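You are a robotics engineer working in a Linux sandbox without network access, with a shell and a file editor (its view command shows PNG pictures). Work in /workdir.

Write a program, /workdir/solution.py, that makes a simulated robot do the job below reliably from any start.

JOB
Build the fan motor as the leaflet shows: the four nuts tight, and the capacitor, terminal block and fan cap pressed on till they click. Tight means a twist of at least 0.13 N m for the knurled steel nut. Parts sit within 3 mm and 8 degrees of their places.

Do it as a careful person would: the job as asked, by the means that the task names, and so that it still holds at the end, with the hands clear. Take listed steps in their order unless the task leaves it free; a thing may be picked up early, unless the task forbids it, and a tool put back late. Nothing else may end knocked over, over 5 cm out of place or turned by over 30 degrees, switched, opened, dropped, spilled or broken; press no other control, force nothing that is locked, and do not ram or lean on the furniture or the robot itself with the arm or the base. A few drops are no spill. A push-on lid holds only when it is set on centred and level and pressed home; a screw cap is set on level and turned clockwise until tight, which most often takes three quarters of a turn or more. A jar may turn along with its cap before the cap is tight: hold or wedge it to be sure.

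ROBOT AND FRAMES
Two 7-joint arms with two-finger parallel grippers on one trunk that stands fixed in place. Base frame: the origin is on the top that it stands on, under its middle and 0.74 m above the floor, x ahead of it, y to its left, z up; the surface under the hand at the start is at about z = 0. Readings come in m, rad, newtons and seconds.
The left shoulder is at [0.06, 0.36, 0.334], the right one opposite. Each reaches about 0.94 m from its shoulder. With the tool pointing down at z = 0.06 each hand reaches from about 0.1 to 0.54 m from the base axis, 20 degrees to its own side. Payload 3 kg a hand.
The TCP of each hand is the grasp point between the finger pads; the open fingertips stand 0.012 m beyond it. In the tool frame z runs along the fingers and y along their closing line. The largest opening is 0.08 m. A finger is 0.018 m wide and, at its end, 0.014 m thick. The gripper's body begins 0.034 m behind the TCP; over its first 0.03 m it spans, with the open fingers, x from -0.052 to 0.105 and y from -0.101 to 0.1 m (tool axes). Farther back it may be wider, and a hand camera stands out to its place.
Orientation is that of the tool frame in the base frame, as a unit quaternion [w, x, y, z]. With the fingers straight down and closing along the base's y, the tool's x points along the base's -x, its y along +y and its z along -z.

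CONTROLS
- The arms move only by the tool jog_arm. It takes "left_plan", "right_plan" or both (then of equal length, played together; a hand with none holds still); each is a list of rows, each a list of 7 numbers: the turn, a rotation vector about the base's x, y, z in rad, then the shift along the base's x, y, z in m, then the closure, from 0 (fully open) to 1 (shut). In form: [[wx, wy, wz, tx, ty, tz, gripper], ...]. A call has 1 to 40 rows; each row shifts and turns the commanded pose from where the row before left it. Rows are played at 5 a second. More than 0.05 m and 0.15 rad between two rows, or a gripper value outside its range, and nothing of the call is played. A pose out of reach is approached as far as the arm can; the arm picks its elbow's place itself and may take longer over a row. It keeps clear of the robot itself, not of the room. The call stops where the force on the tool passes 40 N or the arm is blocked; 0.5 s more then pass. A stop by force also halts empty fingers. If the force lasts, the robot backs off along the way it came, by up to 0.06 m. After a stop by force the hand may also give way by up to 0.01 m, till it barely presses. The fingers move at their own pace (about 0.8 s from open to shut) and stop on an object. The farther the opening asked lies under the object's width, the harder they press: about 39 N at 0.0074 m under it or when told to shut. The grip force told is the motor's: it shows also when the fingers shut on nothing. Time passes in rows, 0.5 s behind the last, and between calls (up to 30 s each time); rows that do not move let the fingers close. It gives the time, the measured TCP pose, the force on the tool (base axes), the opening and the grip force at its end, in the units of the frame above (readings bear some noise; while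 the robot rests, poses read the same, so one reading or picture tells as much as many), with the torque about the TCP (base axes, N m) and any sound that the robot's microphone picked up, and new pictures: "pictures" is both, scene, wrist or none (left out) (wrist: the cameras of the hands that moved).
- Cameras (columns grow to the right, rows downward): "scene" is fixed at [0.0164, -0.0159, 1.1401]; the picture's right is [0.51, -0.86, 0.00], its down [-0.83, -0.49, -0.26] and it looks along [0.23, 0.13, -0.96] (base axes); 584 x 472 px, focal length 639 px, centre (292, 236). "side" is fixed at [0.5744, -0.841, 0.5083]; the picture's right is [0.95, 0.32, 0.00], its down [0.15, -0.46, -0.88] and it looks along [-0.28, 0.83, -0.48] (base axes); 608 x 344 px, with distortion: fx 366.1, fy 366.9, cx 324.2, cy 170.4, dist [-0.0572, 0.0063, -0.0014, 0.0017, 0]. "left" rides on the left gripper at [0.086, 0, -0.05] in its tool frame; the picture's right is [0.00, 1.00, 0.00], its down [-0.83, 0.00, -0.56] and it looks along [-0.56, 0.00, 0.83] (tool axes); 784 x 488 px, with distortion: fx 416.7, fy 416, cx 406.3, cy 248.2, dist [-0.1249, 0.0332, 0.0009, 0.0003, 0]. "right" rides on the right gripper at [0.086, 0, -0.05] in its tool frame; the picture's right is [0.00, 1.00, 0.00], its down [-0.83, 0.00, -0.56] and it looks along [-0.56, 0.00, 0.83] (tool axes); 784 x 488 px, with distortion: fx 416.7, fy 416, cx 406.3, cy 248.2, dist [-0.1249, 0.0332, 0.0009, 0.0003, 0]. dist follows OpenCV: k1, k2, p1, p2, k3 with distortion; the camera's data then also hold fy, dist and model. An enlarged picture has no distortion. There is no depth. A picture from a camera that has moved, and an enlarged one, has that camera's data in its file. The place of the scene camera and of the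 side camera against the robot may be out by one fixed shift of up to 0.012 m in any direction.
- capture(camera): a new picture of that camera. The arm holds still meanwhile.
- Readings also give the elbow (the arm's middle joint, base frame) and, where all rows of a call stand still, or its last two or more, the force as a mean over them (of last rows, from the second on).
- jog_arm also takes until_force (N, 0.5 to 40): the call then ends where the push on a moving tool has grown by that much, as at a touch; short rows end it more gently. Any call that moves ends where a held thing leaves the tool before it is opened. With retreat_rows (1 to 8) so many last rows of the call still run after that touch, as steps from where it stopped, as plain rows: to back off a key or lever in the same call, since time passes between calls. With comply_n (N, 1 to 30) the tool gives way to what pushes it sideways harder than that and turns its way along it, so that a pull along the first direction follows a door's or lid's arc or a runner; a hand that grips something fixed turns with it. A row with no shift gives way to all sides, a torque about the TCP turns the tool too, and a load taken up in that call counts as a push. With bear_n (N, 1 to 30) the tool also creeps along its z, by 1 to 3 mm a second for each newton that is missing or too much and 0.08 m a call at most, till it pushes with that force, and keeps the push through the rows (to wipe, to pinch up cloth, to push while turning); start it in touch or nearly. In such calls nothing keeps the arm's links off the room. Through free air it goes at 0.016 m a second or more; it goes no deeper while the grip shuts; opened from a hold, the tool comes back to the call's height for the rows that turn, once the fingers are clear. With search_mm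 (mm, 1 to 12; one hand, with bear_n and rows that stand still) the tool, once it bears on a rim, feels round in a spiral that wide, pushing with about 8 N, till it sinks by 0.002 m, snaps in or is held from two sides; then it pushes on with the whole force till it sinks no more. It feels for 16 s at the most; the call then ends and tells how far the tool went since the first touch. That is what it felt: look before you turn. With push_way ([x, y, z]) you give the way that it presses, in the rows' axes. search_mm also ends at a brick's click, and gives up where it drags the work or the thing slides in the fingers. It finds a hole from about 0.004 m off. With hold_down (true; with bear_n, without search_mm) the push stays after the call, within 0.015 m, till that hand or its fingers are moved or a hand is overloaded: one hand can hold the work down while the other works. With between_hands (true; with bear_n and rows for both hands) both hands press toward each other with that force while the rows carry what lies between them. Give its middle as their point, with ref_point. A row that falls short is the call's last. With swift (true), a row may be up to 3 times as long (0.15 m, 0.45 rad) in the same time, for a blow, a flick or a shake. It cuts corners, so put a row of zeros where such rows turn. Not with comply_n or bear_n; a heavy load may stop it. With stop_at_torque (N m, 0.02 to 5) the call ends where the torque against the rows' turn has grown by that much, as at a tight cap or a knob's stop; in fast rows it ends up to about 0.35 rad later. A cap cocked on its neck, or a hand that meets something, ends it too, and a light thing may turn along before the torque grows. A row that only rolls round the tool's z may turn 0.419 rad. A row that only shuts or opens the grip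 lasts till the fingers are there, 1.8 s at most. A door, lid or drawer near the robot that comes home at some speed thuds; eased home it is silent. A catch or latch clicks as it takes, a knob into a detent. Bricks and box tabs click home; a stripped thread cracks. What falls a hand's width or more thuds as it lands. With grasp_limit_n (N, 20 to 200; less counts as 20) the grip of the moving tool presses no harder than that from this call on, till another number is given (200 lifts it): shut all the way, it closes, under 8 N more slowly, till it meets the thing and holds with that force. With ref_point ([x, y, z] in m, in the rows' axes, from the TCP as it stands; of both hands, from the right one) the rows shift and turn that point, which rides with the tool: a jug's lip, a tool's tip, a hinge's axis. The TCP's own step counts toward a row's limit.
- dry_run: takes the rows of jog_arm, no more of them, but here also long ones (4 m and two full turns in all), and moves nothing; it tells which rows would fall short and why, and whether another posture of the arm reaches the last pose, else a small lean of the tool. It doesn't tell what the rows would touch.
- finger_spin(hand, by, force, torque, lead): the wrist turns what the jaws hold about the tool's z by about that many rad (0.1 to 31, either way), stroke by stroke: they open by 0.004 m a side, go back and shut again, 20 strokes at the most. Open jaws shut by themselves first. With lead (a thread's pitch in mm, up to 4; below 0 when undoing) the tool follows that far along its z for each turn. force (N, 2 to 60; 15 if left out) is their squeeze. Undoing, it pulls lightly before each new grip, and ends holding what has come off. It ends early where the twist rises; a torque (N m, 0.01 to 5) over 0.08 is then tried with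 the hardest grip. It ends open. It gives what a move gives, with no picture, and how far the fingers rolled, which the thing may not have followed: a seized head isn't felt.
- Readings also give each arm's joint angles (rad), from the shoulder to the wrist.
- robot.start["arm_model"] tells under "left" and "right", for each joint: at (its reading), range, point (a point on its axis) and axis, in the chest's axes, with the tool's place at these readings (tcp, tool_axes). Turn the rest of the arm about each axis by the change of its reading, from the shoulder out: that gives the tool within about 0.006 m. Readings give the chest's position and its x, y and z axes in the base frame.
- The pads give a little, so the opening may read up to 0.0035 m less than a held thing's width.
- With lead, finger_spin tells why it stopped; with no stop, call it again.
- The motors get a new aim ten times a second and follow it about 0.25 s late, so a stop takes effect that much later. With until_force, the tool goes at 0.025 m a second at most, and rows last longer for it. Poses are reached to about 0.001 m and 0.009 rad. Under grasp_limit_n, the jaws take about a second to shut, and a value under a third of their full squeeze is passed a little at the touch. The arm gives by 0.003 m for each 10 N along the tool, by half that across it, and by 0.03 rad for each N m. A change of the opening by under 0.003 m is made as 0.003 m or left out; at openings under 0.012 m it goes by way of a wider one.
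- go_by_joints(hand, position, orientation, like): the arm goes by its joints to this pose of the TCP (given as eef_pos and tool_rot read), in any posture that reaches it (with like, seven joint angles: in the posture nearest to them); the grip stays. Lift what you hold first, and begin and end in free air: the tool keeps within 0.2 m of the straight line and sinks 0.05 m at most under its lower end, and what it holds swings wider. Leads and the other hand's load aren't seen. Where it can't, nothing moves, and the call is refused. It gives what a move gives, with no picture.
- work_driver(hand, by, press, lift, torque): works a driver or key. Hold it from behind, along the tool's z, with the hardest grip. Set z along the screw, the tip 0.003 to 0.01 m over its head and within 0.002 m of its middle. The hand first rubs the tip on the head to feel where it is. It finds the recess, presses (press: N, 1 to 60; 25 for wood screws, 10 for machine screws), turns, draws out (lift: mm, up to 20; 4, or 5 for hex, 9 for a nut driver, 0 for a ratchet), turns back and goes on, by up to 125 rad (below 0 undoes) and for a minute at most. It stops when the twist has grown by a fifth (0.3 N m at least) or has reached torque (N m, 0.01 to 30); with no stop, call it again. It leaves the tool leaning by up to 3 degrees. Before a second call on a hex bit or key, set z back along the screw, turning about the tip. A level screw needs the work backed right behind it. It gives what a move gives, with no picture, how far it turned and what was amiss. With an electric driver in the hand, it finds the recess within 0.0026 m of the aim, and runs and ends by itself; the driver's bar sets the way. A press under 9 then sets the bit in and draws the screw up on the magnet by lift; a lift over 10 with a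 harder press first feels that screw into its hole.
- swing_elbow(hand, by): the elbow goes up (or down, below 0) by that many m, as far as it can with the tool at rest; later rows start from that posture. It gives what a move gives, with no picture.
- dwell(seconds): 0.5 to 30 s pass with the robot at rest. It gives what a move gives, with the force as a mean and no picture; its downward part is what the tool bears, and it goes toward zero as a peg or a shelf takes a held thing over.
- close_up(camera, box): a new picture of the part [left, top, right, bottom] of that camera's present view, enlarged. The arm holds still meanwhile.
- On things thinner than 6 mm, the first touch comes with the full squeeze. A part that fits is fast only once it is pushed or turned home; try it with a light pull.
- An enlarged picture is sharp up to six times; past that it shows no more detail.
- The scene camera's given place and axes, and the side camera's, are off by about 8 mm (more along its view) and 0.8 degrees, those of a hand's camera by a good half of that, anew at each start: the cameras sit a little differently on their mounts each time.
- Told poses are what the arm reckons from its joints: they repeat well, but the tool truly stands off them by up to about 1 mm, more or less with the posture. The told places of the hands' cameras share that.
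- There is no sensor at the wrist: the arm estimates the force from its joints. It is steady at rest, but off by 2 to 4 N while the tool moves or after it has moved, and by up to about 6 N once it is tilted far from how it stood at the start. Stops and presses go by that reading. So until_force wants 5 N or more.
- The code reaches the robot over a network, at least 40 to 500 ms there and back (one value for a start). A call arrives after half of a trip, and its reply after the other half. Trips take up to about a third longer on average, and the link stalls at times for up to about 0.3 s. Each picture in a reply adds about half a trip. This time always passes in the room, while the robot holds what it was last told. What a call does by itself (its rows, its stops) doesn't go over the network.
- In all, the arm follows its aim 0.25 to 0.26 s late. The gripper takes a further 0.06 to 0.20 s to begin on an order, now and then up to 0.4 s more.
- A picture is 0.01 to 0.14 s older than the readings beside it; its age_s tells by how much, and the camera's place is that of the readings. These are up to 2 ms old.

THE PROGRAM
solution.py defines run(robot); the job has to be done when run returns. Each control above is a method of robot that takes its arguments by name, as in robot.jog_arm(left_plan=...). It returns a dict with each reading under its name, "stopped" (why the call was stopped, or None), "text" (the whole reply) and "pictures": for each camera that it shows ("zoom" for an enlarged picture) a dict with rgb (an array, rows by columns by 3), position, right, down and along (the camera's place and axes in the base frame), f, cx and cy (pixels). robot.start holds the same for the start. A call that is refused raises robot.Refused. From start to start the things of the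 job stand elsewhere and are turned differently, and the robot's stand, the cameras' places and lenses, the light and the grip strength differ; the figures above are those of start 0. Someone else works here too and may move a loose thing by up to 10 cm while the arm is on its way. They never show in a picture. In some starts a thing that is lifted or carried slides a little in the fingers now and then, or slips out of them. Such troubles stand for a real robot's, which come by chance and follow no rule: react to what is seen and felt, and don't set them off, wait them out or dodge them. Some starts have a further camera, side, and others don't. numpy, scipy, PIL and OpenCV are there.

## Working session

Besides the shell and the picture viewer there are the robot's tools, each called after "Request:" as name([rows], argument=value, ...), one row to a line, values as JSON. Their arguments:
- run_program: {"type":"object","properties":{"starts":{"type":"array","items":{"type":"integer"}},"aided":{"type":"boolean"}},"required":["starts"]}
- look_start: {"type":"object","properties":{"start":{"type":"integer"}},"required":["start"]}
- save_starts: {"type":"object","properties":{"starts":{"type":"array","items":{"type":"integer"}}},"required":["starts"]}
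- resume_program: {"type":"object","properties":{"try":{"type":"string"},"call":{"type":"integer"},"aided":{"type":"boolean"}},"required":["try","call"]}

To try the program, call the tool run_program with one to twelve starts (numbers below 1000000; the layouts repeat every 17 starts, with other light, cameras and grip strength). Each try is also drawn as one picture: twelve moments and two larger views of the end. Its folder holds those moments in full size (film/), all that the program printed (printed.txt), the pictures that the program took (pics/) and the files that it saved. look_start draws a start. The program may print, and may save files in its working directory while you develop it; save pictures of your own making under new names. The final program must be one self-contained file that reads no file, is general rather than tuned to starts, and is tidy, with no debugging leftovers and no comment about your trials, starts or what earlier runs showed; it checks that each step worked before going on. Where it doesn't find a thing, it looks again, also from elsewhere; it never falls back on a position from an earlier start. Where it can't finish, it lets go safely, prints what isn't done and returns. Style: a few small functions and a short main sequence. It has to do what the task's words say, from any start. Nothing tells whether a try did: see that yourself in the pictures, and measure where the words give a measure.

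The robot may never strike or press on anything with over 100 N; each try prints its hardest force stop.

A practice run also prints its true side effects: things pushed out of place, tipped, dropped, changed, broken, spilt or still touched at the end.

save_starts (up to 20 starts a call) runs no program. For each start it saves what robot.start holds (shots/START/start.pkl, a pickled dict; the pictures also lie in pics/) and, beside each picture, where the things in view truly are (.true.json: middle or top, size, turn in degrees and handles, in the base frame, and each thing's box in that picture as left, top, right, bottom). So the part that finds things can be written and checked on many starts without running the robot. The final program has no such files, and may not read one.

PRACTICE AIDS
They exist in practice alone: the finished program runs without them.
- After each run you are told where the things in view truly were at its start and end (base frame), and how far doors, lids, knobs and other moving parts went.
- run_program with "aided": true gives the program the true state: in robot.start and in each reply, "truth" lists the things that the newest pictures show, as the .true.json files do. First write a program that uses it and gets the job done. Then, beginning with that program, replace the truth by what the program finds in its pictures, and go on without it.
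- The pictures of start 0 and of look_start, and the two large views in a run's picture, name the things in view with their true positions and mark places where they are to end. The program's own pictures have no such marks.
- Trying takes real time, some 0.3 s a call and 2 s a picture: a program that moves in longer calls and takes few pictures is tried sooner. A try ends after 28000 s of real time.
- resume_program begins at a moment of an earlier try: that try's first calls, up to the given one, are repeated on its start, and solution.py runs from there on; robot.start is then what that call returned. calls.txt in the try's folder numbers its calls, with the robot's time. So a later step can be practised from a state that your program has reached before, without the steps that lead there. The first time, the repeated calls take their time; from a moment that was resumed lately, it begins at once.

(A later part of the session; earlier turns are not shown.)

Request:
run_program(starts=[69,70,71,72,73,74,76,77,79,81,82,84], aided=true)

```text
start 69: the program ran to its end; ended at 1479 s after 647 calls; force stops 0; side effects: none; picture: runs/033_start69/film.png
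truly, at the start (base frame, m): motor base middle [0.29, 0.049, 0.041], turned -82.0 degrees; ball bearing middle [0.286, 0.335, 0.017], turned -94.0 degrees; ball bearing middle [0.28, 0.256, 0.017], turned -94.0 degrees; small wound stator middle [0.429, 0.372, 0.029], turned -103.0 degrees; rotor middle [0.41, -0.022, 0.052], turned -126.0 degrees; distance sleeve middle [0.209, 0.391, 0.034], turned -94.0 degrees; distance sleeve middle [0.205, 0.331, 0.034], turned -94.0 degrees; distance sleeve middle [0.201, 0.271, 0.034], turned -94.0 degrees; distance sleeve middle [0.197, 0.211, 0.034], turned -94.0 degrees; end shield middle [0.383, -0.152, 0.015], turned -90.0 degrees; white fan middle [0.333, -0.41, 0.008], turned 110.0 degrees; knurled steel nut middle [0.178, -0.27, 0.007], turned -18.0 degrees; knurled steel nut middle [0.308, -0.115, 0.013], turned 128.0 degrees; knurled steel nut middle [0.058, -0.212, 0.007], turned -13.0 degrees; knurled steel nut middle [0.215, -0.31, 0.013], turned -90.0 degrees; capacitor middle [0.129, 0.003, 0.013], turned -141.0 degrees
truly, at the end (base frame, m): motor base middle [0.285, 0.06, 0.041], turned -88.0 degrees; ball bearing middle [0.284, 0.095, 0.082], turned -146.0 degrees; ball bearing middle [0.284, 0.095, 0.021], turned -136.0 degrees; small wound stator middle [0.284, 0.094, 0.041], turned 174.0 degrees; rotor middle [0.284, 0.095, 0.067], turned -106.0 degrees; distance sleeve middle [0.251, 0.06, 0.04], turned 151.0 degrees; distance sleeve middle [0.317, 0.13, 0.04], turned -26.0 degrees; distance sleeve middle [0.319, 0.062, 0.04], turned -62.0 degrees; distance sleeve middle [0.249, 0.127, 0.04], turned -92.0 degrees; end shield middle [0.284, 0.095, 0.076], turned -88.0 degrees; white fan middle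 [0.284, 0.093, 0.102], turned -85.0 degrees; knurled steel nut middle [0.316, 0.13, 0.079], turned -131.0 degrees; knurled steel nut middle [0.248, 0.127, 0.079], turned 123.0 degrees; knurled steel nut middle [0.251, 0.059, 0.079], turned -52.0 degrees; knurled steel nut middle [0.319, 0.062, 0.079], turned -86.0 degrees; capacitor middle [0.311, -0.001, 0.037], turned -87.0 degrees
The fan motor is built.
calls 647 cpu 275 | 377: the nut is not where it was; 382: the nut is gone from its place

start 70: the program ran to its end; ended at 1313 s after 585 calls; force stops 1, the hardest at 40 N; side effects: none; picture: runs/033_start70/film.png
truly, at the start (base frame, m): motor base middle [0.36, 0.09, 0.041], turned -98.0 degrees; ball bearing middle [0.35, 0.385, 0.017], turned -90.0 degrees; ball bearing middle [0.35, 0.305, 0.017], turned -90.0 degrees; small wound stator middle [0.393, 0.563, 0.023], turned 147.0 degrees; rotor middle [0.547, 0.369, 0.052], turned -83.0 degrees; distance sleeve middle [0.27, 0.435, 0.034], turned -90.0 degrees; distance sleeve middle [0.27, 0.375, 0.034], turned -90.0 degrees; distance sleeve middle [0.27, 0.315, 0.034], turned -90.0 degrees; distance sleeve middle [0.27, 0.255, 0.034], turned -90.0 degrees; end shield middle [0.421, -0.118, 0.015], turned 78.0 degrees; white fan middle [0.423, -0.291, 0.014], turned 134.0 degrees; knurled steel nut middle [0.227, 0.136, 0.007], turned 74.0 degrees; knurled steel nut middle [0.307, -0.274, 0.013], turned 29.0 degrees; knurled steel nut middle [0.17, -0.18, 0.007], turned -167.0 degrees; knurled steel nut middle [0.265, -0.26, 0.013], turned -90.0 degrees; capacitor middle [0.214, -0.16, 0.012], turned -174.0 degrees
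truly, at the end (base frame, m): motor base middle [0.36, 0.09, 0.041], turned -98.0 degrees; ball bearing middle [0.365, 0.125, 0.021], turned -120.0 degrees; ball bearing middle [0.365, 0.125, 0.082], turned -101.0 degrees; small wound stator middle [0.365, 0.125, 0.041], turned 87.0 degrees; rotor middle [0.365, 0.125, 0.067], turned -120.0 degrees; distance sleeve middle [0.403, 0.153, 0.04], turned 66.0 degrees; distance sleeve middle [0.326, 0.097, 0.04], turned -69.0 degrees; distance sleeve middle [0.393, 0.087, 0.04], turned 121.0 degrees; distance sleeve middle [0.336, 0.164, 0.04], turned -113.0 degrees; end shield middle [0.365, 0.125, 0.076], turned 82.0 degrees; white fan middle [0.363, 0.125, 0.102], turned -176.0 degrees; knurled steel nut middle [0.336, 0.163, 0.079], turned -7.0 degrees; knurled steel nut middle [0.393, 0.086, 0.079], turned -33.0 degrees; knurled steel nut middle [0.326, 0.096, 0.079], turned 137.0 degrees; knurled steel nut middle [0.403, 0.154, 0.079], turned -103.0 degrees; capacitor middle [0.374, 0.025, 0.037], turned -42.0 degrees
The fan motor is built.
calls 585 cpu 201 | 523: the fingers missed the fan

start 71: the program ran to its end; ended at 1538 s after 590 calls; force stops 1, the hardest at 40 N; side effects: none; picture: runs/033_start71/film.png
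truly, at the start (base frame, m): motor base middle [0.34, 0.09, 0.041], turned -90.0 degrees; ball bearing middle [0.35, 0.385, 0.017], turned -90.0 degrees; ball bearing middle [0.35, 0.305, 0.017], turned -90.0 degrees; small wound stator middle [0.396, 0.226, 0.029], turned -95.0 degrees; rotor middle [0.207, 0.202, 0.052], turned -177.0 degrees; distance sleeve middle [0.27, 0.435, 0.034], turned -90.0 degrees; distance sleeve middle [0.27, 0.375, 0.034], turned -90.0 degrees; distance sleeve middle [0.27, 0.315, 0.034], turned -90.0 degrees; distance sleeve middle [0.27, 0.255, 0.034], turned -90.0 degrees; end shield middle [0.233, -0.343, 0.012], turned 48.0 degrees; white fan middle [0.413, -0.179, 0.014], turned -179.0 degrees; knurled steel nut middle [0.237, 0.138, 0.007], turned 96.0 degrees; knurled steel nut middle [0.099, -0.177, 0.007], turned 61.0 degrees; knurled steel nut middle [0.311, -0.217, 0.013], turned -111.0 degrees; knurled steel nut middle [0.255, -0.261, 0.013], turned -92.0 degrees; capacitor middle [0.322, -0.055, 0.018], turned -45.0 degrees
truly, at the end (base frame, m): motor base middle [0.34, 0.091, 0.041], turned -90.0 degrees; ball bearing middle [0.34, 0.126, 0.082], turned 155.0 degrees; ball bearing middle [0.34, 0.126, 0.021], turned -65.0 degrees; small wound stator middle [0.34, 0.126, 0.041], turned -130.0 degrees; rotor middle [0.34, 0.126, 0.067], turned 153.0 degrees; distance sleeve middle [0.374, 0.16, 0.04], turned 168.0 degrees; distance sleeve middle [0.306, 0.092, 0.04], turned -30.0 degrees; distance sleeve middle [0.374, 0.092, 0.04], turned 111.0 degrees; distance sleeve middle [0.306, 0.161, 0.04], turned -72.0 degrees; end shield middle [0.34, 0.126, 0.076], turned 0.0 degrees; white fan middle [0.339, 0.125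, 0.102], turned -162.0 degrees; knurled steel nut middle [0.306, 0.16, 0.079], turned 48.0 degrees; knurled steel nut middle [0.306, 0.092, 0.079], turned -59.0 degrees; knurled steel nut middle [0.374, 0.092, 0.079], turned -121.0 degrees; knurled steel nut middle [0.374, 0.16, 0.079], turned -90.0 degrees; capacitor middle [0.364, 0.029, 0.037], turned -45.0 degrees
The fan motor is built.
calls 590 cpu 217 | 427: the block is not where it was; 433: the block is gone from its place

start 72: the program ran to its end; ended at 1482 s after 674 calls; force stops 0; side effects: none; picture: runs/033_start72/film.png
truly, at the start (base frame, m): motor base middle [0.27, 0.09, 0.041], turned -95.0 degrees; ball bearing middle [0.286, 0.382, 0.017], turned -88.0 degrees; ball bearing middle [0.289, 0.302, 0.017], turned -88.0 degrees; small wound stator middle [0.391, 0.145, 0.023], turned 111.0 degrees; rotor middle [0.356, 0.238, 0.058], turned -54.0 degrees; distance sleeve middle [0.205, 0.43, 0.034], turned -88.0 degrees; distance sleeve middle [0.206, 0.37, 0.034], turned -88.0 degrees; distance sleeve middle [0.208, 0.31, 0.034], turned -88.0 degrees; distance sleeve middle [0.21, 0.25, 0.034], turned -88.0 degrees; end shield middle [0.385, -0.066, 0.015], turned 97.0 degrees; white fan middle [0.257, -0.379, 0.008], turned 159.0 degrees; knurled steel nut middle [0.166, 0.072, 0.007], turned 19.0 degrees; knurled steel nut middle [0.306, -0.099, 0.013], turned -102.0 degrees; knurled steel nut middle [0.177, -0.22, 0.007], turned 91.0 degrees; knurled steel nut middle [0.215, -0.26, 0.013], turned -90.0 degrees; capacitor middle [0.262, -0.135, 0.019], turned -76.0 degrees
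truly, at the end (base frame, m): motor base middle [0.269, 0.09, 0.041], turned -95.0 degrees; ball bearing middle [0.273, 0.126, 0.082], turned 114.0 degrees; ball bearing middle [0.272, 0.125, 0.021], turned 67.0 degrees; small wound stator middle [0.273, 0.125, 0.041], turned 130.0 degrees; rotor middle [0.272, 0.126, 0.067], turned -89.0 degrees; distance sleeve middle [0.235, 0.094, 0.04], turned 131.0 degrees; distance sleeve middle [0.31, 0.156, 0.04], turned -21.0 degrees; distance sleeve middle [0.304, 0.088, 0.04], turned -63.0 degrees; distance sleeve middle [0.242, 0.162, 0.04], turned -123.0 degrees; end shield middle [0.273, 0.126, 0.076], turned 85.0 degrees; white fan middle [0.272, 0.124, 0.102], turned -95.0 degrees; knurled steel nut middle [0.241, 0.162, 0.079], turned 10.0 degrees; knurled steel nut middle [0.303, 0.088, 0.079], turned -113.0 degrees; knurled steel nut middle [0.236, 0.094, 0.079], turned 70.0 degrees; knurled steel nut middle [0.309, 0.156, 0.079], turned -103.0 degrees; capacitor middle [0.288, 0.026, 0.038], turned 66.0 degrees
The fan motor is built.
calls 674 cpu 295 | 577: stopped in row 8 (left hand): the held thing left the tool; ; 578: a part slipped out of the fingers; 621: a part slipped out of the fingers

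start 73: the program ran to its end; ended at 1396 s after 656 calls; force stops 0; side effects: none; picture: runs/033_start73/film.png
truly, at the start (base frame, m): motor base middle [0.29, -0.01, 0.041], turned -90.0 degrees; ball bearing middle [0.299, 0.293, 0.017], turned -93.0 degrees; ball bearing middle [0.294, 0.213, 0.017], turned -93.0 degrees; small wound stator middle [0.412, 0.079, 0.023], turned -7.0 degrees; rotor middle [0.412, 0.273, 0.058], turned -41.0 degrees; distance sleeve middle [0.222, 0.347, 0.034], turned -93.0 degrees; distance sleeve middle [0.218, 0.287, 0.034], turned -93.0 degrees; distance sleeve middle [0.215, 0.227, 0.034], turned -93.0 degrees; distance sleeve middle [0.212, 0.167, 0.034], turned -93.0 degrees; end shield middle [0.404, -0.067, 0.009], turned 80.0 degrees; white fan middle [0.363, -0.464, 0.008], turned 84.0 degrees; knurled steel nut middle [0.199, -0.111, 0.007], turned -134.0 degrees; knurled steel nut middle [0.199, 0.002, 0.007], turned -142.0 degrees; knurled steel nut middle [0.353, -0.326, 0.013], turned -70.0 degrees; knurled steel nut middle [0.215, -0.36, 0.013], turned -90.0 degrees; capacitor middle [0.103, -0.173, 0.013], turned -42.0 degrees
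truly, at the end (base frame, m): motor base middle [0.29, -0.009, 0.041], turned -90.0 degrees; ball bearing middle [0.29, 0.026, 0.082], turned 0.0 degrees; ball bearing middle [0.29, 0.026, 0.021], turned -111.0 degrees; small wound stator middle [0.29, 0.026, 0.041], turned 7.0 degrees; rotor middle [0.29, 0.026, 0.067], turned -92.0 degrees; distance sleeve middle [0.256, -0.008, 0.04], turned -159.0 degrees; distance sleeve middle [0.324, 0.06, 0.04], turned -180.0 degrees; distance sleeve middle [0.324, -0.008, 0.04], turned 90.0 degrees; distance sleeve middle [0.256, 0.06, 0.04], turned -63.0 degrees; end shield middle [0.29, 0.026, 0.076], turned 90.0 degrees; white fan middle [0.289, 0.026, 0.102], turned -168.0 degrees; knurled steel nut middle [0.324, -0.008, 0.079], turned 163.0 degrees; knurled steel nut middle [0.256, 0.06, 0.079], turned 149.0 degrees; knurled steel nut middle [0.324, 0.06, 0.079], turned -79.0 degrees; knurled steel nut middle [0.256, -0.008, 0.079], turned -100.0 degrees; capacitor middle [0.314, -0.071, 0.037], turned -26.0 degrees
The fan motor is built.
calls 656 cpu 243 | 353: the nut is not where it was; 360: the nut is gone from its place; 615: the fan is not seen in the hand; 618: the fan is not seen in the hand

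start 74: the program ran to its end; ended at 1476 s after 674 calls; force stops 1, the hardest at 40 N; side effects: none; picture: runs/033_start74/film.png
truly, at the start (base frame, m): motor base middle [0.29, 0.09, 0.041], turned -90.0 degrees; ball bearing middle [0.288, 0.377, 0.017], turned -85.0 degrees; ball bearing middle [0.295, 0.298, 0.017], turned -85.0 degrees; small wound stator middle [0.447, 0.426, 0.027], turned 92.0 degrees; rotor middle [0.37, 0.358, 0.058], turned -162.0 degrees; distance sleeve middle [0.204, 0.421, 0.034], turned -85.0 degrees; distance sleeve middle [0.21, 0.361, 0.034], turned -85.0 degrees; distance sleeve middle [0.215, 0.301, 0.034], turned -85.0 degrees; distance sleeve middle [0.22, 0.241, 0.034], turned -85.0 degrees; end shield middle [0.411, -0.035, 0.014], turned 91.0 degrees; white fan middle [0.385, -0.241, 0.014], turned -90.0 degrees; knurled steel nut middle [0.129, -0.216, 0.007], turned -135.0 degrees; knurled steel nut middle [0.29, -0.234, 0.013], turned -161.0 degrees; knurled steel nut middle [0.152, 0.025, 0.007], turned 16.0 degrees; knurled steel nut middle [0.217, -0.262, 0.013], turned -90.0 degrees; capacitor middle [0.176, 0.151, 0.013], turned -56.0 degrees
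truly, at the end (base frame, m): motor base middle [0.29, 0.091, 0.041], turned -89.0 degrees; ball bearing middle [0.289, 0.126, 0.082], turned 137.0 degrees; ball bearing middle [0.289, 0.126, 0.021], turned 80.0 degrees; small wound stator middle [0.289, 0.126, 0.041], turned 0.0 degrees; rotor middle [0.289, 0.126, 0.067], turned 180.0 degrees; distance sleeve middle [0.255, 0.091, 0.04], turned -116.0 degrees; distance sleeve middle [0.323, 0.16, 0.04], turned -28.0 degrees; distance sleeve middle [0.324, 0.093, 0.04], turned -69.0 degrees; distance sleeve middle [0.255, 0.159, 0.04], turned -107.0 degrees; end shield middle [0.289, 0.126, 0.076], turned 91.0 degrees; white fan middle [0.291, 0.126, 0.102], turned -9.0 degrees; knurled steel nut middle [0.256, 0.091, 0.079], turned 146.0 degrees; knurled steel nut middle [0.324, 0.092, 0.079], turned -145.0 degrees; knurled steel nut middle [0.255, 0.159, 0.079], turned -46.0 degrees; knurled steel nut middle [0.323, 0.16, 0.079], turned 138.0 degrees; capacitor middle [0.314, 0.029, 0.037], turned 118.0 degrees
The fan motor is built.
calls 674 cpu 264 | 100: the stator is not where it was; 105: the stator is gone from its place; 336: a part slipped out of the fingers

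start 76: the program ran to its end; ended at 1389 s after 590 calls; force stops 0; side effects: none; picture: runs/033_start76/film.png
truly, at the start (base frame, m): motor base middle [0.362, -0.013, 0.041], turned -87.0 degrees; ball bearing middle [0.329, 0.27, 0.017], turned -91.0 degrees; ball bearing middle [0.327, 0.19, 0.017], turned -91.0 degrees; small wound stator middle [0.311, 0.333, 0.029], turned 99.0 degrees; rotor middle [0.526, 0.378, 0.052], turned 175.0 degrees; distance sleeve middle [0.25, 0.322, 0.034], turned -91.0 degrees; distance sleeve middle [0.249, 0.262, 0.034], turned -91.0 degrees; distance sleeve middle [0.247, 0.202, 0.034], turned -91.0 degrees; distance sleeve middle [0.246, 0.142, 0.034], turned -91.0 degrees; end shield middle [0.415, -0.257, 0.015], turned -125.0 degrees; white fan middle [0.444, -0.452, 0.008], turned -149.0 degrees; knurled steel nut middle [0.248, 0.005, 0.007], turned 37.0 degrees; knurled steel nut middle [0.301, -0.289, 0.013], turned 0.0 degrees; knurled steel nut middle [0.165, -0.11, 0.007], turned -128.0 degrees; knurled steel nut middle [0.267, -0.365, 0.013], turned -90.0 degrees; capacitor middle [0.247, -0.183, 0.018], turned 79.0 degrees
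truly, at the end (base frame, m): motor base middle [0.359, -0.011, 0.041], turned -88.0 degrees; ball bearing middle [0.358, 0.024, 0.082], turned -155.0 degrees; ball bearing middle [0.358, 0.024, 0.021], turned -115.0 degrees; small wound stator middle [0.358, 0.023, 0.041], turned -143.0 degrees; rotor middle [0.358, 0.024, 0.067], turned 138.0 degrees; distance sleeve middle [0.325, -0.011, 0.04], turned -72.0 degrees; distance sleeve middle [0.391, 0.059, 0.04], turned -91.0 degrees; distance sleeve middle [0.394, -0.009, 0.04], turned 121.0 degrees; distance sleeve middle [0.323, 0.057, 0.04], turned -44.0 degrees; end shield middle [0.358, 0.024, 0.076], turned -88.0 degrees; white fan middle [0.358, 0.022, 0.102], turned -88.0 degrees; knurled steel nut middle [0.323, 0.057, 0.079], turned -13.0 degrees; knurled steel nut middle [0.391, 0.059, 0.079], turned 47.0 degrees; knurled steel nut middle [0.393, -0.009, 0.079], turned -155.0 degrees; knurled steel nut middle [0.325, -0.011, 0.079], turned -163.0 degrees; capacitor middle [0.386, -0.073, 0.037], turned -50.0 degrees
The fan motor is built.
calls 590 cpu 245 |

start 77: the program ran to its end; ended at 1303 s after 594 calls; force stops 0; side effects: none; picture: runs/033_start77/film.png
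truly, at the start (base frame, m): motor base middle [0.277, 0.046, 0.041], turned -88.0 degrees; ball bearing middle [0.3, 0.335, 0.017], turned -90.0 degrees; ball bearing middle [0.3, 0.255, 0.017], turned -90.0 degrees; small wound stator middle [0.036, 0.178, 0.023], turned 111.0 degrees; rotor middle [0.374, 0.124, 0.052], turned 133.0 degrees; distance sleeve middle [0.22, 0.385, 0.034], turned -90.0 degrees; distance sleeve middle [0.22, 0.325, 0.034], turned -90.0 degrees; distance sleeve middle [0.22, 0.265, 0.034], turned -90.0 degrees; distance sleeve middle [0.22, 0.205, 0.034], turned -90.0 degrees; end shield middle [0.38, -0.147, 0.015], turned -88.0 degrees; white fan middle [0.368, -0.328, 0.014], turned 136.0 degrees; knurled steel nut middle [0.273, -0.098, 0.013], turned 141.0 degrees; knurled steel nut middle [0.201, -0.096, 0.013], turned 89.0 degrees; knurled steel nut middle [0.273, -0.327, 0.013], turned 133.0 degrees; knurled steel nut middle [0.218, -0.312, 0.013], turned -88.0 degrees; capacitor middle [0.073, -0.078, 0.013], turned 116.0 degrees
truly, at the end (base frame, m): motor base middle [0.277, 0.047, 0.041], turned -88.0 degrees; ball bearing middle [0.275, 0.082, 0.082], turned -134.0 degrees; ball bearing middle [0.275, 0.082, 0.021], turned -81.0 degrees; small wound stator middle [0.275, 0.082, 0.041], turned 8.0 degrees; rotor middle [0.275, 0.082, 0.067], turned 123.0 degrees; distance sleeve middle [0.243, 0.046, 0.04], turned -152.0 degrees; distance sleeve middle [0.308, 0.117, 0.04], turned 23.0 degrees; distance sleeve middle [0.31, 0.049, 0.04], turned 118.0 degrees; distance sleeve middle [0.24, 0.114, 0.04], turned -76.0 degrees; end shield middle [0.275, 0.082, 0.076], turned -88.0 degrees; white fan middle [0.274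, 0.081, 0.102], turned -160.0 degrees; knurled steel nut middle [0.24, 0.114, 0.079], turned 125.0 degrees; knurled steel nut middle [0.311, 0.049, 0.079], turned 73.0 degrees; knurled steel nut middle [0.308, 0.117, 0.079], turned -49.0 degrees; knurled steel nut middle [0.243, 0.046, 0.079], turned -41.0 degrees; capacitor middle [0.303, -0.014, 0.037], turned 83.0 degrees
The fan motor is built.
calls 594 cpu 224 |

start 79: the program ran to its end; ended at 1361 s after 589 calls; force stops 1, the hardest at 40 N; side effects: none; picture: runs/033_start79/film.png
truly, at the start (base frame, m): motor base middle [0.287, 0.11, 0.041], turned -92.0 degrees; ball bearing middle [0.291, 0.388, 0.017], turned -90.0 degrees; ball bearing middle [0.291, 0.308, 0.017], turned -90.0 degrees; small wound stator middle [0.422, 0.475, 0.028], turned -167.0 degrees; rotor middle [0.398, 0.028, 0.052], turned 129.0 degrees; distance sleeve middle [0.211, 0.438, 0.034], turned -90.0 degrees; distance sleeve middle [0.211, 0.378, 0.034], turned -90.0 degrees; distance sleeve middle [0.211, 0.318, 0.034], turned -90.0 degrees; distance sleeve middle [0.211, 0.258, 0.034], turned -90.0 degrees; end shield middle [0.375, -0.065, 0.015], turned 162.0 degrees; white fan middle [0.329, -0.355, 0.008], turned -52.0 degrees; knurled steel nut middle [0.131, 0.134, 0.007], turned 1.0 degrees; knurled steel nut middle [0.157, 0.086, 0.007], turned -179.0 degrees; knurled steel nut middle [0.179, 0.024, 0.007], turned 134.0 degrees; knurled steel nut middle [0.215, -0.26, 0.013], turned -90.0 degrees; capacitor middle [0.132, -0.186, 0.013], turned -36.0 degrees
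truly, at the end (base frame, m): motor base middle [0.287, 0.11, 0.041], turned -92.0 degrees; ball bearing middle [0.288, 0.145, 0.082], turned -57.0 degrees; ball bearing middle [0.288, 0.145, 0.021], turned -114.0 degrees; small wound stator middle [0.288, 0.145, 0.041], turned 118.0 degrees; rotor middle [0.288, 0.145, 0.067], turned 157.0 degrees; distance sleeve middle [0.253, 0.112, 0.04], turned 158.0 degrees; distance sleeve middle [0.323, 0.178, 0.04], turned -50.0 degrees; distance sleeve middle [0.321, 0.11, 0.04], turned -77.0 degrees; distance sleeve middle [0.255, 0.18, 0.04], turned -136.0 degrees; end shield middle [0.288, 0.145, 0.076], turned 179.0 degrees; white fan middle [0.289, 0.147, 0.102], turned 53.0 degrees; knurled steel nut middle [0.323, 0.178, 0.079], turned -58.0 degrees; knurled steel nut middle [0.321, 0.11, 0.079], turned 134.0 degrees; knurled steel nut middle [0.255, 0.18, 0.079], turned 111.0 degrees; knurled steel nut middle [0.253, 0.112, 0.079], turned -111.0 degrees; capacitor middle [0.31, 0.047, 0.037], turned -87.0 degrees
The fan motor is built.
calls 589 cpu 264 |

start 81: the program ran to its end; ended at 1946 s after 748 calls; force stops 0; side effects: none; picture: runs/033_start81/film.png
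truly, at the start (base frame, m): motor base middle [0.364, 0.005, 0.041], turned -82.0 degrees; ball bearing middle [0.33, 0.315, 0.017], turned -96.0 degrees; ball bearing middle [0.322, 0.235, 0.017], turned -96.0 degrees; small wound stator middle [0.432, 0.366, 0.029], turned 98.0 degrees; rotor middle [0.164, 0.107, 0.052], turned -175.0 degrees; distance sleeve middle [0.255, 0.372, 0.034], turned -96.0 degrees; distance sleeve middle [0.249, 0.312, 0.034], turned -96.0 degrees; distance sleeve middle [0.243, 0.253, 0.034], turned -96.0 degrees; distance sleeve middle [0.238, 0.193, 0.034], turned -96.0 degrees; end shield middle [0.45, -0.184, 0.015], turned -22.0 degrees; white fan middle [0.298, -0.473, 0.008], turned 108.0 degrees; knurled steel nut middle [0.293, -0.227, 0.013], turned -47.0 degrees; knurled steel nut middle [0.294, -0.284, 0.013], turned 167.0 degrees; knurled steel nut middle [0.247, -0.07, 0.007], turned 157.0 degrees; knurled steel nut middle [0.265, -0.36, 0.013], turned -90.0 degrees; capacitor middle [0.316, -0.337, 0.019], turned 98.0 degrees
truly, at the end (base frame, m): motor base middle [0.362, 0.006, 0.041], turned -81.0 degrees; ball bearing middle [0.356, 0.04, 0.082], turned -172.0 degrees; ball bearing middle [0.356, 0.041, 0.021], turned -142.0 degrees; small wound stator middle [0.356, 0.04, 0.041], turned 17.0 degrees; rotor middle [0.356, 0.041, 0.067], turned 152.0 degrees; distance sleeve middle [0.328, 0.002, 0.04], turned 95.0 degrees; distance sleeve middle [0.384, 0.079, 0.04], turned -150.0 degrees; distance sleeve middle [0.395, 0.013, 0.04], turned 109.0 degrees; distance sleeve middle [0.317, 0.069, 0.04], turned -17.0 degrees; end shield middle [0.356, 0.04, 0.076], turned 9.0 degrees; white fan middle [0.357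, 0.04, 0.102], turned -19.0 degrees; knurled steel nut middle [0.395, 0.013, 0.079], turned -43.0 degrees; knurled steel nut middle [0.384, 0.08, 0.079], turned -173.0 degrees; knurled steel nut middle [0.317, 0.069, 0.079], turned 172.0 degrees; knurled steel nut middle [0.328, 0.002, 0.079], turned -163.0 degrees; capacitor middle [0.395, -0.051, 0.037], turned 110.0 degrees
The fan motor is built.
calls 748 cpu 379 | 438: the fingers met something on the way to the block; 456: the block needs another approach; 551: the capacitor is not seen in the hand; 558: the capacitor is not seen in the hand; 565: the capacitor needs another approach; 604: the capacitor is not where it was; 610: the capacitor is gone from its place; 631: a part slipped out of the fingers; 704: the fan is not seen in the hand; 707: the fan is not seen in the hand

start 82: the program ran to its end; ended at 5713 s after 763 calls; force stops 0; side effects: none; picture: runs/033_start82/film.png
truly, at the start (base frame, m): motor base middle [0.346, 0.08, 0.041], turned -95.0 degrees; ball bearing middle [0.346, 0.388, 0.017], turned -91.0 degrees; ball bearing middle [0.345, 0.308, 0.017], turned -91.0 degrees; small wound stator middle [0.435, 0.453, 0.029], turned 164.0 degrees; rotor middle [0.365, 0.21, 0.052], turned -105.0 degrees; distance sleeve middle [0.267, 0.439, 0.034], turned -91.0 degrees; distance sleeve middle [0.266, 0.379, 0.034], turned -91.0 degrees; distance sleeve middle [0.265, 0.319, 0.034], turned -91.0 degrees; distance sleeve middle [0.265, 0.259, 0.034], turned -91.0 degrees; end shield middle [0.417, -0.09, 0.015], turned 149.0 degrees; white fan middle [0.433, -0.24, 0.014], turned -90.0 degrees; knurled steel nut middle [0.196, 0.024, 0.007], turned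 -162.0 degrees; knurled steel nut middle [0.336, -0.273, 0.013], turned 160.0 degrees; knurled steel nut middle [0.177, 0.132, 0.007], turned 54.0 degrees; knurled steel nut middle [0.265, -0.26, 0.013], turned -90.0 degrees; capacitor middle [0.298, -0.14, 0.019], turned -3.0 degrees
truly, at the end (base frame, m): motor base middle [0.346, 0.08, 0.041], turned -95.0 degrees; ball bearing middle [0.349, 0.115, 0.021], turned 161.0 degrees; ball bearing middle [0.349, 0.116, 0.082], turned -91.0 degrees; small wound stator middle [0.349, 0.115, 0.041], turned 67.0 degrees; rotor middle [0.349, 0.115, 0.067], turned -125.0 degrees; distance sleeve middle [0.386, 0.146, 0.04], turned 164.0 degrees; distance sleeve middle [0.312, 0.085, 0.04], turned -20.0 degrees; distance sleeve middle [0.38, 0.079, 0.04], turned 91.0 degrees; distance sleeve middle [0.318, 0.152, 0.04], turned -84.0 degrees; end shield middle [0.349, 0.116, 0.076], turned 175.0 degrees; white fan middle [0.433, -0.24, 0.014], turned -90.0 degrees; knurled steel nut middle [0.312, 0.085, 0.079], turned 102.0 degrees; knurled steel nut middle [0.38, 0.078, 0.079], turned 135.0 degrees; knurled steel nut middle [0.318, 0.152, 0.079], turned 12.0 degrees; knurled steel nut middle [0.386, 0.146, 0.079], turned -58.0 degrees; capacitor middle [0.301, -0.14, 0.019], turned 4.0 degrees
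Stopped: the nut does not get tight. Not fitted: nut, block, capacitor, fan, cap.
calls 763 cpu 215 | 248: a part slipped out of the fingers; 341: a part slipped out of the fingers; 428: a part slipped out of the fingers; 447: the fingers missed the nut; 453: the nut is gone from its place; 496: the nut does not get tight; 511: the nut does not get tight; 526: the nut does not get tight; 542: the nut does not get tight; 558: the nut does not get tight; 576: the nut does not get tight; 591: the nut does not get tight; 606: the nut does not get tight; 621: the nut does not get tight; 637: the nut does not get tight; 655: the nut does not get tight; 671: the nut does not get tight; 689: the nut does not get tight; 705: the nut does not get tight; 723: the nut does not get tight; 739: the nut does not get tight; 754: the nut does not get tight; 758: the nut does not get tight

start 84: the program ran to its end; ended at 1821 s after 738 calls; force stops 0; side effects: none; picture: runs/033_start84/film.png
truly, at the start (base frame, m): motor base middle [0.344, -0.014, 0.041], turned -89.0 degrees; ball bearing middle [0.327, 0.273, 0.017], turned -93.0 degrees; ball bearing middle [0.322, 0.194, 0.017], turned -93.0 degrees; small wound stator middle [0.196, 0.421, 0.023], turned -126.0 degrees; rotor middle [0.452, 0.037, 0.052], turned -148.0 degrees; distance sleeve middle [0.25, 0.328, 0.034], turned -93.0 degrees; distance sleeve middle [0.246, 0.268, 0.034], turned -93.0 degrees; distance sleeve middle [0.243, 0.208, 0.034], turned -93.0 degrees; distance sleeve middle [0.239, 0.148, 0.034], turned -93.0 degrees; end shield middle [0.438, -0.223, 0.015], turned -91.0 degrees; white fan middle [0.419, -0.407, 0.014], turned -24.0 degrees; knurled steel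 nut middle [0.337, -0.182, 0.013], turned -171.0 degrees; knurled steel nut middle [0.086, -0.19, 0.007], turned -29.0 degrees; knurled steel nut middle [0.3, -0.27, 0.013], turned 5.0 degrees; knurled steel nut middle [0.267, -0.378, 0.013], turned -91.0 degrees; capacitor middle [0.239, 0.001, 0.013], turned 8.0 degrees
truly, at the end (base frame, m): motor base middle [0.34, -0.012, 0.041], turned -92.0 degrees; ball bearing middle [0.341, 0.023, 0.082], turned -150.0 degrees; ball bearing middle [0.341, 0.023, 0.021], turned -155.0 degrees; small wound stator middle [0.341, 0.023, 0.041], turned -9.0 degrees; rotor middle [0.341, 0.023, 0.067], turned -165.0 degrees; distance sleeve middle [0.306, -0.01, 0.04], turned -20.0 degrees; distance sleeve middle [0.376, 0.056, 0.04], turned -144.0 degrees; distance sleeve middle [0.374, -0.011, 0.04], turned 124.0 degrees; distance sleeve middle [0.308, 0.059, 0.04], turned -88.0 degrees; end shield middle [0.341, 0.023, 0.076], turned -92.0 degrees; white fan middle [0.342, 0.024, 0.102], turned 54.0 degrees; knurled steel nut middle [0.308, 0.058, 0.079], turned 158.0 degrees; knurled steel nut middle [0.306, -0.009, 0.079], turned 155.0 degrees; knurled steel nut middle [0.374, -0.012, 0.079], turned -58.0 degrees; knurled steel nut middle [0.376, 0.056, 0.079], turned 53.0 degrees; capacitor middle [0.362, -0.075, 0.037], turned 60.0 degrees
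The fan motor is built.
calls 738 cpu 301 | 403: a part slipped out of the fingers; 426: the right hand fell short; 455: the right hand fell short; 550: the hand has left the nut; 632: a part slipped out of the fingers
```

```bash
cd /workdir; ls; wc -l src/*.py; ls runs | tail -15
```

```text
__pycache__
ba.py
ba2.py
ba3.py
cam.py
ef.py
kin.py
lib0.py
mk.sh
montage.py
pics
runs
shots
solution.py
src
start0
tmp
  151 src/a_geo.py
  120 src/b_solid.py
  231 src/c_arm.py
  219 src/d_see.py
  107 src/e_parts.py
  150 src/f_cell.py
  237 src/g_find.py
  557 src/h_work.py
 1772 total
032_start62
032_start63
032_start66
033_start69
033_start70
033_start71
033_start72
033_start73
033_start74
033_start76
033_start77
033_start79
033_start81
033_start82
033_start84
```

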